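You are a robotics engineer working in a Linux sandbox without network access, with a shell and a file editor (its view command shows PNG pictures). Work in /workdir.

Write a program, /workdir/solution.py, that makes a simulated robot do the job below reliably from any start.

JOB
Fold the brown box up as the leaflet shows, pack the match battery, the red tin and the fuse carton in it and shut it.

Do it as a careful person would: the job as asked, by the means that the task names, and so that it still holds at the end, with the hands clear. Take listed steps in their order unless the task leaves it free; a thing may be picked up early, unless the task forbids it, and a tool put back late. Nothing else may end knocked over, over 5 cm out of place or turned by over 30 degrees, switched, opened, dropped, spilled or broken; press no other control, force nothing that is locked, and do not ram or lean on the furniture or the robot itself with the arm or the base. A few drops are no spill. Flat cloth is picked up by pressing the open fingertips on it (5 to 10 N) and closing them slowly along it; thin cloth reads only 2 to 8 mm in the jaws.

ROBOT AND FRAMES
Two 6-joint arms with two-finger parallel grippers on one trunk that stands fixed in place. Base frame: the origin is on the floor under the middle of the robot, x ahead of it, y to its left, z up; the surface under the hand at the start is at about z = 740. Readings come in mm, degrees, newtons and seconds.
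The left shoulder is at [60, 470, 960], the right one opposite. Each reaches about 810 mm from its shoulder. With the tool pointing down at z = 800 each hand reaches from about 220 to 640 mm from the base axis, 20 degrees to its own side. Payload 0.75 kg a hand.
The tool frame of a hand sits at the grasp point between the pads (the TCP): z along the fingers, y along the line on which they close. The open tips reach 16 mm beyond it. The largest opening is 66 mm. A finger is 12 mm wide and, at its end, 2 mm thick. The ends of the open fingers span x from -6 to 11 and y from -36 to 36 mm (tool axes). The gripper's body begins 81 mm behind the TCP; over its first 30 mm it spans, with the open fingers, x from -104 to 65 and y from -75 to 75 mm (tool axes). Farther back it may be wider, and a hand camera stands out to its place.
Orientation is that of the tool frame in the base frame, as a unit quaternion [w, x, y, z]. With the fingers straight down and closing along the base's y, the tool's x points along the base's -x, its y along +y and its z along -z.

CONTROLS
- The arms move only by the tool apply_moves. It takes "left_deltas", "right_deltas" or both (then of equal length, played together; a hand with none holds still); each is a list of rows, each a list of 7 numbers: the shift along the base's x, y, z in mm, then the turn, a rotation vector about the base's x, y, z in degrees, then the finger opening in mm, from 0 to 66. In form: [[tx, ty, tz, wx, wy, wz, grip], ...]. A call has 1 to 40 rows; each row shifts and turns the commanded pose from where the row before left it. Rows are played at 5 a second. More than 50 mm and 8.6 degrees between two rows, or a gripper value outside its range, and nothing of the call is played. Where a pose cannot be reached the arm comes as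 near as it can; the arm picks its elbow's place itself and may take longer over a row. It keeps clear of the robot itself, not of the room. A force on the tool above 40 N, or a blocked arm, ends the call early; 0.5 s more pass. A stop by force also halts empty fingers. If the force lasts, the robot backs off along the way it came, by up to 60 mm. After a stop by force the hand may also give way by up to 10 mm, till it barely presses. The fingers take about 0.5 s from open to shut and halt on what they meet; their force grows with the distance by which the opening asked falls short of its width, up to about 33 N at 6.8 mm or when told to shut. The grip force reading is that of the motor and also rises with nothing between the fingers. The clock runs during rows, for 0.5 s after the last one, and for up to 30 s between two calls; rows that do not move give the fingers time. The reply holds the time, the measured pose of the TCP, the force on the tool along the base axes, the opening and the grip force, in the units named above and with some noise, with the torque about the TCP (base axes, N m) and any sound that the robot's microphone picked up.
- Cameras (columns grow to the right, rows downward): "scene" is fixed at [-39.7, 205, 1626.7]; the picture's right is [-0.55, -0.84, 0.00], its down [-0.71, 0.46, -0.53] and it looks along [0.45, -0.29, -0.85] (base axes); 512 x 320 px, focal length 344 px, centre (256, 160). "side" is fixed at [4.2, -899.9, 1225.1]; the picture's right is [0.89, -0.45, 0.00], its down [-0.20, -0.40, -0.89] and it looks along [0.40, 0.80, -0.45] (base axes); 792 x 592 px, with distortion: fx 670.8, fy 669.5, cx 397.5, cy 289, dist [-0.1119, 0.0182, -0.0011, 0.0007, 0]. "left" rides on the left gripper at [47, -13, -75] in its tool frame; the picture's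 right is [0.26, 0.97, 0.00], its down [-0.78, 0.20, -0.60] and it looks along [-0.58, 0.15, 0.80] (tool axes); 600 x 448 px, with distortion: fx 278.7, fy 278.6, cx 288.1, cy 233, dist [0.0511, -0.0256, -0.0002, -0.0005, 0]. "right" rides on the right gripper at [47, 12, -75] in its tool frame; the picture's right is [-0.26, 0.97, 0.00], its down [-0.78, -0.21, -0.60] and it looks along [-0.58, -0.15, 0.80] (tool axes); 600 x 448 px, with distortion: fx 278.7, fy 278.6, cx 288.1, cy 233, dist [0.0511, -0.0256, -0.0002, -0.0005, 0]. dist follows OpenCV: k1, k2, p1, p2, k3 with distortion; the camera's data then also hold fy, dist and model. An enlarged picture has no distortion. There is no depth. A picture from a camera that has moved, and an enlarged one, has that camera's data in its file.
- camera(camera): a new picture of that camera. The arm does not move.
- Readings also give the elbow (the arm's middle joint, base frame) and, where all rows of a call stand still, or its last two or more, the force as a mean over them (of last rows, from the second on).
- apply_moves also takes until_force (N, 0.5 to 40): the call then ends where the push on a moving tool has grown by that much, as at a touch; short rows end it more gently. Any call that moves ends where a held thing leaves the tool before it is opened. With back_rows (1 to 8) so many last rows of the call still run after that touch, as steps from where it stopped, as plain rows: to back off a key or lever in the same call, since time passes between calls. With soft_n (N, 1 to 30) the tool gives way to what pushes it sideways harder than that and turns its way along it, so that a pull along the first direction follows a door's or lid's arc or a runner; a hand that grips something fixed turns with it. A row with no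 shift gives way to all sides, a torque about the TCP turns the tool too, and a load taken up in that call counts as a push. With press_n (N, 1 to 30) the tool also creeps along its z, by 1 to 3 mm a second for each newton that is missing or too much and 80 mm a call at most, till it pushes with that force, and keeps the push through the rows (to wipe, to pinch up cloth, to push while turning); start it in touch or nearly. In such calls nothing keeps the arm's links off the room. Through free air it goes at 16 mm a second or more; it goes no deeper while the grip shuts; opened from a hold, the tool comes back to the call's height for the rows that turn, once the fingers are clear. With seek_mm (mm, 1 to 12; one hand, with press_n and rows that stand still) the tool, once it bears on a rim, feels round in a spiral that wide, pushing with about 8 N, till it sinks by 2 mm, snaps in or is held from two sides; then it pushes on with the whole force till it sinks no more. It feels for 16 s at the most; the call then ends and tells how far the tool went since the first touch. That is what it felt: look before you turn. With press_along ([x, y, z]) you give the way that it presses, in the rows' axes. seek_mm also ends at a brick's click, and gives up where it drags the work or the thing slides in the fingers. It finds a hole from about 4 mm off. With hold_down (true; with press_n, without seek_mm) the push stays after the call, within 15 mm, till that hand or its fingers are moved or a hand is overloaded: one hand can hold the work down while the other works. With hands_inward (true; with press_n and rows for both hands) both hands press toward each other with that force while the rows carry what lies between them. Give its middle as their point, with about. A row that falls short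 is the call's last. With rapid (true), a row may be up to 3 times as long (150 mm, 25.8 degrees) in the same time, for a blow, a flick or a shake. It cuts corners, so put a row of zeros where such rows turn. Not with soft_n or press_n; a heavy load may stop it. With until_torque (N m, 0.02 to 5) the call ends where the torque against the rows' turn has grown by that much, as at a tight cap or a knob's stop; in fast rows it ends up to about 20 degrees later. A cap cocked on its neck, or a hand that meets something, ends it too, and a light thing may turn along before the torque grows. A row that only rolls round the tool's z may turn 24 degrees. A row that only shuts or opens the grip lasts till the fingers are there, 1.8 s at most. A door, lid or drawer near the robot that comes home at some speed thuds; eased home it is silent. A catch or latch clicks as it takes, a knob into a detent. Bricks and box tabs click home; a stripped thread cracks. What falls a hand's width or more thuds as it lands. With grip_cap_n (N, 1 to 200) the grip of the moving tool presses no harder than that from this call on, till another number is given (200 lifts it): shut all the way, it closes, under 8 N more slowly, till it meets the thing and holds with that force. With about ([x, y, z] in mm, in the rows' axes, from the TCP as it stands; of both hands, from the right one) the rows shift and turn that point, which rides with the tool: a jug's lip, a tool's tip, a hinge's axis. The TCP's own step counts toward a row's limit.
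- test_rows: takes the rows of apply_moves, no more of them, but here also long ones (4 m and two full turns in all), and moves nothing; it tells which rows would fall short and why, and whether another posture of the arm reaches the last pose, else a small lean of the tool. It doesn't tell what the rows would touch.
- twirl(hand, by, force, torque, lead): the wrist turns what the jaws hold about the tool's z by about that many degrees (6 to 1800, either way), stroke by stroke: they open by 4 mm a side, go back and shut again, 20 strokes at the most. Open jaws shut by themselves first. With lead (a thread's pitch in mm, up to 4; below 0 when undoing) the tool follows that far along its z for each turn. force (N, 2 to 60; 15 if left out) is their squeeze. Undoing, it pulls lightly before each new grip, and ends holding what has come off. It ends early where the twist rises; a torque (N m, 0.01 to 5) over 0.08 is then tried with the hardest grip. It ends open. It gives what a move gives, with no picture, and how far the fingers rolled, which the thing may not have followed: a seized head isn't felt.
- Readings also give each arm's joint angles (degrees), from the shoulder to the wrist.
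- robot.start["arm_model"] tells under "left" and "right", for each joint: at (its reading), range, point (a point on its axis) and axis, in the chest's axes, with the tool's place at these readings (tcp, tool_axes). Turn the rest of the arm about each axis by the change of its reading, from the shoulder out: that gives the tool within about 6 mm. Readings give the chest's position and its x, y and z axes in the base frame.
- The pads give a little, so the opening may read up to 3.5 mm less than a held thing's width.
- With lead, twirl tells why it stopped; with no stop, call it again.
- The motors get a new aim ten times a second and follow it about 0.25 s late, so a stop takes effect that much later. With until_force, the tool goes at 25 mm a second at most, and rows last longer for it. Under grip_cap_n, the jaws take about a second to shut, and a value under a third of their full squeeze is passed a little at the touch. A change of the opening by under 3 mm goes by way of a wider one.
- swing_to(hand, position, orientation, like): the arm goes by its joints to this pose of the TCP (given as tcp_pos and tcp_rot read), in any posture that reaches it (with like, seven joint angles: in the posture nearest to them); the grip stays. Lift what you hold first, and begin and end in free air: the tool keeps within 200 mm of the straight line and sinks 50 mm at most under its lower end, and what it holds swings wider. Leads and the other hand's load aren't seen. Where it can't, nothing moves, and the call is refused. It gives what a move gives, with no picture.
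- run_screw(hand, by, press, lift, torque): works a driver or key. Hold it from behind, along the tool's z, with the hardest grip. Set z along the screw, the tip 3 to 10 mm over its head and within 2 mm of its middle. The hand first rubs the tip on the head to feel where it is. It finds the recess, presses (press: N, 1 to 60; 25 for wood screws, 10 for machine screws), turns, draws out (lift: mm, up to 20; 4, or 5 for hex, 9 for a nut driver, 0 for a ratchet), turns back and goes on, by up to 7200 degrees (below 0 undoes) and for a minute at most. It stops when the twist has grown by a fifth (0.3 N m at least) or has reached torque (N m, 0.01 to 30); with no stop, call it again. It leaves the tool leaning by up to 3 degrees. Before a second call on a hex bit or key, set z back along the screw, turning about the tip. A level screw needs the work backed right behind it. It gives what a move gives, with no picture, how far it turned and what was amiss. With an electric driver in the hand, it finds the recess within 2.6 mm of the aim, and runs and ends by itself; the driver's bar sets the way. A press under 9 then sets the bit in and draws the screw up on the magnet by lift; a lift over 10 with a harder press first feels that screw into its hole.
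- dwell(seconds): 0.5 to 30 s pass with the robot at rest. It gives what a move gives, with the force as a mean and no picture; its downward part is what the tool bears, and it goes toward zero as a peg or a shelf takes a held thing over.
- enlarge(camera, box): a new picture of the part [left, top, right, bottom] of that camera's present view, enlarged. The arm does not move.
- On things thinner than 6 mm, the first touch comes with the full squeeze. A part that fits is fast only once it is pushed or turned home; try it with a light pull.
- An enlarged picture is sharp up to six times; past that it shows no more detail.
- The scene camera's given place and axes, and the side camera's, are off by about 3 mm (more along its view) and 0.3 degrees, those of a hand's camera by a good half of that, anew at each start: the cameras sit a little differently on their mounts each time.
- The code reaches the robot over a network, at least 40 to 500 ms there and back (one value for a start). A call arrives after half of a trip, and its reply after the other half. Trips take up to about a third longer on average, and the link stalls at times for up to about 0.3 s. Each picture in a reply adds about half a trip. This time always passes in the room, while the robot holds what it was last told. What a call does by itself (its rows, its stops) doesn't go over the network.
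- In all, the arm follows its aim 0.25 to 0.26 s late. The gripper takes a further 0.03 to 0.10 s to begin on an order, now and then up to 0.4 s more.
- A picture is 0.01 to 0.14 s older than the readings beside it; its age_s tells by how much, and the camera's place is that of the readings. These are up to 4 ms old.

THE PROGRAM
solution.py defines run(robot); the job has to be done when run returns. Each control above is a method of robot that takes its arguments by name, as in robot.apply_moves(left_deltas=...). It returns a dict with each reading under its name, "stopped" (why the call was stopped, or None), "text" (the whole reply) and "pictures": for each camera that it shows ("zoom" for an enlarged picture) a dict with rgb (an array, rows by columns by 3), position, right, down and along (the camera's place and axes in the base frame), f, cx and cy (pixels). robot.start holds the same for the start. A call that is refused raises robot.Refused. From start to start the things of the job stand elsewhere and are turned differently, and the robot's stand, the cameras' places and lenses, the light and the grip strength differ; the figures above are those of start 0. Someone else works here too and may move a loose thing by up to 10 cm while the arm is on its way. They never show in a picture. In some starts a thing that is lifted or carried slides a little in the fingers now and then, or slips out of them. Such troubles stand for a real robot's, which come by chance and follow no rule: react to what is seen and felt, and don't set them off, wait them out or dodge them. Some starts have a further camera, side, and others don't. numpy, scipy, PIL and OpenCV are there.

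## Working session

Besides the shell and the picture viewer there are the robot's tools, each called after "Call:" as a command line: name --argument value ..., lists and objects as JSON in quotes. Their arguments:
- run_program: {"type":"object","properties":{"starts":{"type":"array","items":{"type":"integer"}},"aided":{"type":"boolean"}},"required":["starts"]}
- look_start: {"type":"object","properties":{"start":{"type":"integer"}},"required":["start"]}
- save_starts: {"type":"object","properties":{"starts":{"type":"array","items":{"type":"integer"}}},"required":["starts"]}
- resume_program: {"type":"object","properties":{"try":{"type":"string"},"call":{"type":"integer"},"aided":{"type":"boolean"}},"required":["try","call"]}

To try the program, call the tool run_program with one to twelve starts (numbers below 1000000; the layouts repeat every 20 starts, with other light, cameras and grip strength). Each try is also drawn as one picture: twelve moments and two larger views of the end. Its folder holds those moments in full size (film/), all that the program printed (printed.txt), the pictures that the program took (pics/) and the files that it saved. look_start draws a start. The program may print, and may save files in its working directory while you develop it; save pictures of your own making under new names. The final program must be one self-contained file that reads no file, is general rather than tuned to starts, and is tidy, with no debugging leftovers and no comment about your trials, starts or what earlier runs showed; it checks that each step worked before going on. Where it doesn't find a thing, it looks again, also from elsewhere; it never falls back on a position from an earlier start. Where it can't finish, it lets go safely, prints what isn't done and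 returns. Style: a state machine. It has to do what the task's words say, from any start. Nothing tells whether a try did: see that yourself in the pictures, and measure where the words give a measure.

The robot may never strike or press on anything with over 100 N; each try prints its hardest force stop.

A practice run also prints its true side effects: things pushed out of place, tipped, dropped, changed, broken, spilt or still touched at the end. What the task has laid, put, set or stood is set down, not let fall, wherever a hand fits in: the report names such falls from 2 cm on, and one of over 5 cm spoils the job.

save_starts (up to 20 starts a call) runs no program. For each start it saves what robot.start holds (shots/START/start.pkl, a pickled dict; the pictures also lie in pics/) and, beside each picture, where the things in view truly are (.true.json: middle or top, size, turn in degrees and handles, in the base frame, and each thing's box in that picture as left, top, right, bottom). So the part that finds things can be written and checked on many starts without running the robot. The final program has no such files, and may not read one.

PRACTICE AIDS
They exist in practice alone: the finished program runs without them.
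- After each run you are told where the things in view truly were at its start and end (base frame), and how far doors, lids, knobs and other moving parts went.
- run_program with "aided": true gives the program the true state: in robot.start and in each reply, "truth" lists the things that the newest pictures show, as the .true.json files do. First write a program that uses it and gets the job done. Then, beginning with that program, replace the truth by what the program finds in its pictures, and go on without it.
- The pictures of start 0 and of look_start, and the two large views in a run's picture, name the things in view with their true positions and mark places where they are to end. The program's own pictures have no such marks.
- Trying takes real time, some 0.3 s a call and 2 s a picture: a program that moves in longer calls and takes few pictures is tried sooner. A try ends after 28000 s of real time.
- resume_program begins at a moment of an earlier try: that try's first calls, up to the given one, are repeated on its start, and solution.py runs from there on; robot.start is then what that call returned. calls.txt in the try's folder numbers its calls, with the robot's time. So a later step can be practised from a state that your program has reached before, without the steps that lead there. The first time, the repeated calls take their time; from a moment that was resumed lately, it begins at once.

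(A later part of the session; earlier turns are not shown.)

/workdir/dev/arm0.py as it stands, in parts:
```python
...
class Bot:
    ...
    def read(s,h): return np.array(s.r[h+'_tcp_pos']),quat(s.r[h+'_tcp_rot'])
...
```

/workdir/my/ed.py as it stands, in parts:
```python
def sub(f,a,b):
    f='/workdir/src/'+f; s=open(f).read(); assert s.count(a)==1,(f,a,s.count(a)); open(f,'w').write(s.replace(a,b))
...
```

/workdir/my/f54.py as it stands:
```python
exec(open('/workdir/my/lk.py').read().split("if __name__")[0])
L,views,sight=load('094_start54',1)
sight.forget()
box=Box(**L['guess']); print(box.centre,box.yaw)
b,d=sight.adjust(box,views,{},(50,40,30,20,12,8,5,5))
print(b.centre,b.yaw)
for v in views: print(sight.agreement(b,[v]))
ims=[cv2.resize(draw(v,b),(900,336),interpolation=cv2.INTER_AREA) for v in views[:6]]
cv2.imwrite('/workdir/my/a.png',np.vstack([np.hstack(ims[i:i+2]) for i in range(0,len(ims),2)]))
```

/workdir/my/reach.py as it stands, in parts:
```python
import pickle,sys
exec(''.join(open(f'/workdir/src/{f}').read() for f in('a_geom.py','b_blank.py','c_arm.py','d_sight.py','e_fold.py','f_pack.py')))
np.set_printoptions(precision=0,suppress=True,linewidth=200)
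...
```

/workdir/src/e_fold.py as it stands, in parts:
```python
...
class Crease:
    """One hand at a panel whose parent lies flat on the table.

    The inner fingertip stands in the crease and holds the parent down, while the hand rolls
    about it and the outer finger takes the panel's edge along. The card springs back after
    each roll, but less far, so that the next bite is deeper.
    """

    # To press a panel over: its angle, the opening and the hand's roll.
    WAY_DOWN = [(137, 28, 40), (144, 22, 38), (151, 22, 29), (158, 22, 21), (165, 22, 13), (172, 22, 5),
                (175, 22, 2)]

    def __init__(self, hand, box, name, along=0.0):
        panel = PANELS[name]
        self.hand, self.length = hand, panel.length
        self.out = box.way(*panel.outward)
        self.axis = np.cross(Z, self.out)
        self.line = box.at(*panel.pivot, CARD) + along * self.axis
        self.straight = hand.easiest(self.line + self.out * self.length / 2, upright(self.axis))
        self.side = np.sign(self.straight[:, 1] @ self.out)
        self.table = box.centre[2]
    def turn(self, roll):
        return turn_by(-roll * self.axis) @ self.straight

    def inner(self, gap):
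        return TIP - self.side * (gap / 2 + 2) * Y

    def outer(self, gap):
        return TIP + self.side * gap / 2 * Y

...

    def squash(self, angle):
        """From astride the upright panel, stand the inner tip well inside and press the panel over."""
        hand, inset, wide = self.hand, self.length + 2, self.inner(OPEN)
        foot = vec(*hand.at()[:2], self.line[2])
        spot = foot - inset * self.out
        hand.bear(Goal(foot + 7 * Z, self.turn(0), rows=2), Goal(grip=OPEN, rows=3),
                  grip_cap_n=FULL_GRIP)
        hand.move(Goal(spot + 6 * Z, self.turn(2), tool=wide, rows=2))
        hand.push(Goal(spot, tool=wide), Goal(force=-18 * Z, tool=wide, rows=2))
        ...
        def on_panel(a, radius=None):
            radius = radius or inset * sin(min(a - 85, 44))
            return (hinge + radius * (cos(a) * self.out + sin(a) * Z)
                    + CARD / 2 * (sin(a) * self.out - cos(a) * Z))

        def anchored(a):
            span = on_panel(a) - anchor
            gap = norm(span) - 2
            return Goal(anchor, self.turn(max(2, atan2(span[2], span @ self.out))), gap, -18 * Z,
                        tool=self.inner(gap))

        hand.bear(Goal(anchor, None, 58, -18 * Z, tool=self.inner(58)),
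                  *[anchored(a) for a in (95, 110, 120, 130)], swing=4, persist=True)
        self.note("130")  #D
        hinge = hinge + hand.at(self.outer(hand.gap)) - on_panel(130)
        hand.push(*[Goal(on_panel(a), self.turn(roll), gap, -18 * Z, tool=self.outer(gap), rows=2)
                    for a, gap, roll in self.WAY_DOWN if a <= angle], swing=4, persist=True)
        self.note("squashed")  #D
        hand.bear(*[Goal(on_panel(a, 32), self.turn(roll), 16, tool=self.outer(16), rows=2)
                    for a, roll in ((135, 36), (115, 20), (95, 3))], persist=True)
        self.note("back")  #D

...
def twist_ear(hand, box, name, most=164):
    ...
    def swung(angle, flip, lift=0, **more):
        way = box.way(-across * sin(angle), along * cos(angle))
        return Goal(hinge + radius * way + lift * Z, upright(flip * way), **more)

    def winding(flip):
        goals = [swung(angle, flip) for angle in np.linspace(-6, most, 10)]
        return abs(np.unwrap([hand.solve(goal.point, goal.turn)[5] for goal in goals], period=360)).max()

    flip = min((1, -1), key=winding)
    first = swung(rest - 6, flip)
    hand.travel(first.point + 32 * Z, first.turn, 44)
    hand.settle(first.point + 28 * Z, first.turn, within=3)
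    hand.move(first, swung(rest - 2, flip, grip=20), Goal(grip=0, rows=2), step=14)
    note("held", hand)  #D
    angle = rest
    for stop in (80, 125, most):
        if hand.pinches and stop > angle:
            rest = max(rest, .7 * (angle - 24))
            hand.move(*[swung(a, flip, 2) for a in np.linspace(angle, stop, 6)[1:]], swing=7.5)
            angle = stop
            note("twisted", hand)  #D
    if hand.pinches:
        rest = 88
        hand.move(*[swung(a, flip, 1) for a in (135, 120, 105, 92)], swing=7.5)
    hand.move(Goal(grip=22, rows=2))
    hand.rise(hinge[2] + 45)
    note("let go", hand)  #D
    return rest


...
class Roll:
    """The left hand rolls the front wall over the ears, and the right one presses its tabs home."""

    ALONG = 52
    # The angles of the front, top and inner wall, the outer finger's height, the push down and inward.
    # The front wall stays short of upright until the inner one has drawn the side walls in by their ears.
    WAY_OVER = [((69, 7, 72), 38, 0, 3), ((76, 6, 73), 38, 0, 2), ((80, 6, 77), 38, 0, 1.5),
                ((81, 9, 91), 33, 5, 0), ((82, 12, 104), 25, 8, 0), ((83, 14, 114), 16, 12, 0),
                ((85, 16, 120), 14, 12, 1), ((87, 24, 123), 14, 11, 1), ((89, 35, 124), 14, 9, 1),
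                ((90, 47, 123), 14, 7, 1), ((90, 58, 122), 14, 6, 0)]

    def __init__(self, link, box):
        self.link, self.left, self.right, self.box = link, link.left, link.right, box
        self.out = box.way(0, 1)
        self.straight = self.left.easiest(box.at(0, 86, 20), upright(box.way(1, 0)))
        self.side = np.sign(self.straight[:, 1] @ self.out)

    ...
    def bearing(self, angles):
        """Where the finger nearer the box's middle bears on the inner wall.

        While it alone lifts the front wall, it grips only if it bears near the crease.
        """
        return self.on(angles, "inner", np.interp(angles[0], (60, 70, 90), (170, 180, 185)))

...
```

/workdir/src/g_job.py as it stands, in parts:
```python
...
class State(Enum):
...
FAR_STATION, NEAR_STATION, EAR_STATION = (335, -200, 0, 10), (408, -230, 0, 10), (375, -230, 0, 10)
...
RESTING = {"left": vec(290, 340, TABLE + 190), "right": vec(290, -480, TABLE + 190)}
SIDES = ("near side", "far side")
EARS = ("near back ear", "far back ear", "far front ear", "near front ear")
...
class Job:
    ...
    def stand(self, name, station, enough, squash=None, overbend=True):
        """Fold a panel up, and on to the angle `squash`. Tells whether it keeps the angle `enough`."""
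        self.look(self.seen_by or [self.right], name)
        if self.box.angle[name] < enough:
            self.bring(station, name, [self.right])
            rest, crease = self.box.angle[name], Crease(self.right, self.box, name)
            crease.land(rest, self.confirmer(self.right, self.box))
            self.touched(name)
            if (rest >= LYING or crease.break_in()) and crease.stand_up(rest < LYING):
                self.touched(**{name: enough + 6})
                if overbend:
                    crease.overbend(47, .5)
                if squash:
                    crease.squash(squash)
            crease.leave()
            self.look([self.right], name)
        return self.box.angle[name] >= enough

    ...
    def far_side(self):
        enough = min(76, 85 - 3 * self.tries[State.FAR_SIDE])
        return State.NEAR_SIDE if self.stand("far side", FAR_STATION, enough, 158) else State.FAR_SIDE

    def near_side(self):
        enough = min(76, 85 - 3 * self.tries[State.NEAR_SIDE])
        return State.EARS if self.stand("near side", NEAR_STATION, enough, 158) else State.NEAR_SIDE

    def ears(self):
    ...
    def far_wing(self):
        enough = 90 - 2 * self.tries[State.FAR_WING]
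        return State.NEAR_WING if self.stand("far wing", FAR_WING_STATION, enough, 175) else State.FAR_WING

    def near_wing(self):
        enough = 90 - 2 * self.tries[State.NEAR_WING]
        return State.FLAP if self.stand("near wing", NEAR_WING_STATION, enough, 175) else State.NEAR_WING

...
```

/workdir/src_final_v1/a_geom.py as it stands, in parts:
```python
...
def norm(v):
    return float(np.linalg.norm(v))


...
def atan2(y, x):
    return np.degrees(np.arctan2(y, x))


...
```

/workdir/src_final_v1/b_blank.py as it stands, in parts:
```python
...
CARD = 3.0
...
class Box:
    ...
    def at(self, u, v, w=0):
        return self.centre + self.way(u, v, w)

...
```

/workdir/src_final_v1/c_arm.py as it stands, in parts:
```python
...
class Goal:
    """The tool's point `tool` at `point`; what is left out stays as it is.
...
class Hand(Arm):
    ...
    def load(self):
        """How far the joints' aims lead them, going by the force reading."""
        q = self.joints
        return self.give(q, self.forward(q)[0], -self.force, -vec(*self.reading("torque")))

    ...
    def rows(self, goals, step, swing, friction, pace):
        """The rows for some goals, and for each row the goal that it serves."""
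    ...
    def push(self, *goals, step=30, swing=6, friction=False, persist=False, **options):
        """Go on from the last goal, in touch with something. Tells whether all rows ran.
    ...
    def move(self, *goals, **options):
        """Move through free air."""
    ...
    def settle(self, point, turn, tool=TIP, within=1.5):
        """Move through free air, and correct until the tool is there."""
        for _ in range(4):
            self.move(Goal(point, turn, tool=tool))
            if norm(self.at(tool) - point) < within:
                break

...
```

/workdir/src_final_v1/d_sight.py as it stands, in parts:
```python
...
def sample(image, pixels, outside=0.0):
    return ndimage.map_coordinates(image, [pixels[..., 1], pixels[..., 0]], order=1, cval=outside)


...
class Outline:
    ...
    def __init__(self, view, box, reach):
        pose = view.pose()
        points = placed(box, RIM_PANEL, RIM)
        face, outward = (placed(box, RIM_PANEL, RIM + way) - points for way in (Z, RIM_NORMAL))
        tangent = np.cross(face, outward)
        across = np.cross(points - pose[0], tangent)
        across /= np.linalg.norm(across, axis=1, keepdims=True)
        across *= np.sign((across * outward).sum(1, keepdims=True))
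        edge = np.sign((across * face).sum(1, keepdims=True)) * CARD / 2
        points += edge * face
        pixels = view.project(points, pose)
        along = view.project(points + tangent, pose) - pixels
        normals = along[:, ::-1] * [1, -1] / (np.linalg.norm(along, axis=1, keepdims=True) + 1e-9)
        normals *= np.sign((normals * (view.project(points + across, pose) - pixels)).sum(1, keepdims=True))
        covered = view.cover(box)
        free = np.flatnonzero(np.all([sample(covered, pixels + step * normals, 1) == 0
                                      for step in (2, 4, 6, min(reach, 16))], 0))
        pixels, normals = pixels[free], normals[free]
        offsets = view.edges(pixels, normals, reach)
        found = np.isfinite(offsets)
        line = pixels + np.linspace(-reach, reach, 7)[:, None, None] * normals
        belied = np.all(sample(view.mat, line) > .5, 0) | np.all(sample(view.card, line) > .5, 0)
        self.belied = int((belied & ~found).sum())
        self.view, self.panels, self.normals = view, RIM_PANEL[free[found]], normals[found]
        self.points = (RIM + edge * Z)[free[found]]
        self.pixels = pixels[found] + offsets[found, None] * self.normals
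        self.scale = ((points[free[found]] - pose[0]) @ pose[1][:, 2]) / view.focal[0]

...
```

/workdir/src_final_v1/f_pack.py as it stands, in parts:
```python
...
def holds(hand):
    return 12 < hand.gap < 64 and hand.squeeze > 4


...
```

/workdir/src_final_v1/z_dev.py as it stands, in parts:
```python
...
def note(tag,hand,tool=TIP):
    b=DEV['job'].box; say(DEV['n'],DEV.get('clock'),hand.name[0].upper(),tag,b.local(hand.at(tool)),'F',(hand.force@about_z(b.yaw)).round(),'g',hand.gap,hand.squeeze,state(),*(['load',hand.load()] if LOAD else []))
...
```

```bash
cd /workdir; cat > my/tr.py <<'E'
import pickle,sys,numpy as np
np.set_printoptions(precision=1,suppress=True,linewidth=200)
f=open(f'runs/{sys.argv[1]}/trace.pkl','rb'); a,b=int(sys.argv[2]),int(sys.argv[3])
while True:
    try: n,k,kw,r,j=pickle.load(f)
    except EOFError: break
    if a<=n<=b and k=='apply_moves':
        h='left' if 'left_deltas' in kw else 'right'; rows=np.array(kw[h+'_deltas'])
        print(n,h,len(rows),'sum',rows[:,:3].sum(0),'pos',np.array(r[h+'_tcp_pos']),'q',np.array(r[h+'_joint angles'])[[0,1,3,4,5,6]],'cmd',j[h=='right'][0],'F',r[h+'_force'],r['stopped'])
E
python3 my/tr.py 094_start53 261 267; python3 my/tr.py 094_start47 245 250; for d in runs/094*; do grep "held" $d/dbg.txt | awk '{printf "%s ", $0}' | grep -o "held \[[^]]*\]" | tr -d '[]' | awk '{printf "%s ", $4}'; echo $d; done
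```

```text
261 right 12 sum [ 40.3 205.2 -26.8] pos [480.5 -98.1 814.7] q [ 43.4  53.5  51.5  -5.5  76.6 134.7] cmd [ 43.   52.   55.6  -4.1  72.9 135. ] F [1.2, 0.8, 2.3] None
262 right 1 sum [ 2.4  0.5 10.3] pos [ 479.3 -100.4  805.1] q [ 42.8  52.5  55.1  -4.   72.8 134.8] cmd [ 42.7  51.   55.8  -3.7  72.4 134.6] F [11.5, 10.6, -2.8] None
263 right 1 sum [-1.8  3.9  7.3] pos [479.5 -98.6 812. ] q [ 42.8  51.8  55.2  -3.8  72.9 134.6] cmd [ 43.   51.   55.8  -3.7  72.4 134.5] F [7.7, 6.6, -2.9] None
264 right 5 sum [ -2.9   0.1 -27.6] pos [478.1 -95.7 795.3] q [ 43.1  52.3  57.5  -3.8  68.7 130.9] cmd [ 43.2  52.8  57.9  -4.1  68.6 130.7] F [2.9, 2.5, -0.7] None
265 right 15 sum [-44.3 -40.2   2.3] pos [ 428.7 -133.9  796. ] q [42.9 41.4 78.6 -1.4 61.1 48.4] cmd [43.3 40.7 81.2 -4.1 57.3 49.1] F [5.8, 4.2, 2.1] None
266 right 10 sum [  8.5 -36.4  -9.7] pos [ 424.8 -146.9  793.2] q [42.  38.4 85.  -1.4 55.5  2.1] cmd [39.6 38.1 86.4 -4.1 54.7  0.4] F [-1.1, 8.4, 2.1] None
267 right 10 sum [ 36.8 -41.5 -14.2] pos [ 473.8 -199.5  795. ] q [ 34.6  39.4  82.9  -4.1  56.7 -43.3] cmd [ 36.2  40.9  82.6  -4.1  56.8 -42. ] F [-9.7, -3.3, 18.2] None
245 right 12 sum [ 41.7 209.6 -23.2] pos [485.6 -95.8 814.5] q [ 41.4  54.7  49.    0.   77.5 136.8] cmd [ 41.2  53.4  52.4   1.3  74.4 136.1] F [1.7, 1.4, 3.1] None
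246 right 1 sum [ 3.5  1.8 12.4] pos [485.2 -95.9 807.4] q [ 40.9  54.3  51.    1.3  75.  136. ] cmd [ 40.9  52.4  52.6   1.7  73.9 135.7] F [11.6, 10.8, -2.5] None
247 right 1 sum [-1.9  3.3  6.7] pos [484.2 -95.2 814.9] q [ 40.9  52.4  53.4   1.7  73.3 135.6] cmd [ 41.2  52.4  52.6   1.7  73.9 135.7] F [10.7, 9.8, -1.8] None
248 right 6 sum [ -0.5   2.3 -21.6] pos [485.9 -89.  801.6] q [ 41.4  53.4  53.9   1.5  70.1 131.8] cmd [ 41.4  54.2  54.7   1.3  70.  131.9] F [9.6, 7.7, 2.2] None
249 right 15 sum [-47.1 -40.8  -1.4] pos [ 434.7 -125.2  801.6] q [41.1 42.2 76.   4.3 62.3 49.1] cmd [41.4 41.7 78.9  1.7 58.2 50.2] F [6.3, 7.8, 1.9] None
250 right 10 sum [  8.6 -40.1 -14. ] pos [ 438.5 -149.8  796.9] q [39.4 39.2 82.7  2.5 56.6 23.2] cmd [37.8 39.  84.2  1.3 55.6  1.6] F [2.1, 0.7, 0.2] stopped in row 7 (right hand): the held thing left the tool; the commanded pose is now the measured one
29.5 33.1 36.1 29.4 45.5 runs/094_start45
27.9 31.9 37. 30.3 43.8 runs/094_start46
28.7 34.6 45.6 27.3 27.5 46.6 runs/094_start47
29.3 33.1 36.8 30.9 43.4 runs/094_start48
28.4 31.1 41. 28.1 33.3 46. runs/094_start53
runs/094_start54
30.5 32.3 36.3 31.6 runs/094_start55
29.8 34.4 38.4 29.7 46. runs/094_start57
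30.1 33.3 37. 27.9 43. runs/094_start58
28.6 33.2 37.4 29.3 44.5 runs/094_start59
28.3 33.6 37.1 29.8 42.9 runs/094_start60
28.9 34. 34.3 30. 43.3 runs/094_start67
```

```bash
cd /workdir; rm -rf src_094; cp -r src src_094; cat > my/e1.py <<'E'
exec(open('/workdir/my/ed.py').read())
sub('d_sight.py','''        belied = np.all(sample(view.mat, line) > .5, 0) | np.all(sample(view.card, line) > .5, 0)
''','''        belied = np.any([np.all(sample(image, line) > .5, 0) for image in (view.mat, view.card - view.pale)], 0)
''')
sub('e_fold.py','''    # To press a panel over: its angle, the opening and the hand's roll.
    WAY_DOWN = [(137, 28, 40), (144, 22, 38), (151, 22, 29), (158, 22, 21), (165, 22, 13), (172, 22, 5),
                (175, 22, 2)]

''','')
sub('e_fold.py','''        def anchored(a):
            span = on_panel(a) - anchor
            gap = norm(span) - 2
            return Goal(anchor, self.turn(max(2, atan2(span[2], span @ self.out))), gap, -18 * Z,
                        tool=self.inner(gap))
''','''        def anchored(a, press=18, rows=1):
            span = on_panel(a) - anchor
            gap = norm(span) - 2
            return Goal(anchor, self.turn(max(2, atan2(span[2], span @ self.out))), gap, -press * Z,
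                        tool=self.inner(gap), rows=rows)
''')
sub('e_fold.py','''        hinge = hinge + hand.at(self.outer(hand.gap)) - on_panel(130)
        hand.push(*[Goal(on_panel(a), self.turn(roll), gap, -18 * Z, tool=self.outer(gap), rows=2)
                    for a, gap, roll in self.WAY_DOWN if a <= angle], swing=4, persist=True)
''','''        hand.push(*[anchored(a, force, 2) for a in (137, 144, 151)], persist=True)
        self.note("151")  #D
        hinge = hinge + (hand.at(self.outer(hand.gap)) - on_panel(151)) * [1, 1, 0]
        hand.push(*[Goal(on_panel(a), self.turn(1.1 * (177 - a)), 22, -force * Z, tool=self.outer(22), rows=2)
                    for a in np.arange(158, angle + 1, 5.6)], swing=4, persist=True)
''')
sub('e_fold.py','def squash(self, angle):','def squash(self, angle, force):')
sub('g_job.py','crease.squash(squash)','crease.squash(*squash)')
sub('g_job.py','''        enough = min(76, 85 - 3 * self.tries[State.FAR_SIDE])
        return State.NEAR_SIDE if self.stand("far side", FAR_STATION, enough, 158) else State.FAR_SIDE
''','''        enough = min(82, 88 - 2.5 * self.tries[State.FAR_SIDE])
        return State.NEAR_SIDE if self.stand("far side", FAR_STATION, enough, SIDE_SQUASH) else State.FAR_SIDE
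''')
sub('g_job.py','''        enough = min(76, 85 - 3 * self.tries[State.NEAR_SIDE])
        return State.EARS if self.stand("near side", NEAR_STATION, enough, 158) else State.NEAR_SIDE
''','''        enough = min(82, 88 - 2.5 * self.tries[State.NEAR_SIDE])
        return State.EARS if self.stand("near side", NEAR_STATION, enough, SIDE_SQUASH) else State.NEAR_SIDE
''')
sub('g_job.py','FAR_WING_STATION, enough, 175)','FAR_WING_STATION, enough, WING_SQUASH)')
sub('g_job.py','NEAR_WING_STATION, enough, 175)','NEAR_WING_STATION, enough, WING_SQUASH)')
sub('g_job.py','''SIDES = ("near''','''SIDE_SQUASH, WING_SQUASH = (164, 24), (175, 18)            # how far and how hard they are pressed over
SIDES = ("near''')
sub('e_fold.py','''    hand.move(first, swung(rest - 2, flip, grip=20), Goal(grip=0, rows=2), step=14)
''','''    hand.move(first, step=14)
    hand.settle(first.point, first.turn, within=4)
    hand.push(Goal(grip=20), Goal(grip=0, rows=2))
''')
sub('e_fold.py','first = swung(rest - 6, flip)','first = swung(rest - 4, flip)')
sub('e_fold.py','''        if hand.pinches and stop > angle:''','''        if holds() and stop > angle:''')
sub('e_fold.py','''    if hand.pinches:
        rest = 88''','''    if holds():
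        rest = 88''')
sub('e_fold.py','''    flip = min((1, -1), key=winding)''','''    def holds():
        return hand.pinches and hand.gap < CARD + 1.5

    flip = min((1, -1), key=winding)''')
sub('e_fold.py','''    WAY_OVER = [((69, 7, 72), 38, 0, 3), ((76, 6, 73), 38, 0, 2), ((80, 6, 77), 38, 0, 1.5),
                ((81, 9, 91), 33, 5, 0), ((82, 12, 104), 25, 8, 0), ((83, 14, 114), 16, 12, 0),
''','''    WAY_OVER = [((72, 4, 60), 44, 0, 1), ((80, 6, 62), 41, 0, 2), ((83, 7, 72), 38, 0, 1),
                ((83, 9, 91), 33, 5, 0), ((83, 12, 104), 25, 8, 0), ((83, 14, 114), 16, 12, 0),
''')
sub('e_fold.py','(60, 70, 90), (170, 180, 185)','(60, 70, 90), (170, 187, 185)')
E
python3 my/e1.py; sh mk.sh FAR_WING; python3 my/f54.py | head -4
```

```text
[ 293. -116.  740.] -16
[ 290.11 -120.27  740.  ] -14.092693828775475
(124, 24)
(112, 29)
```

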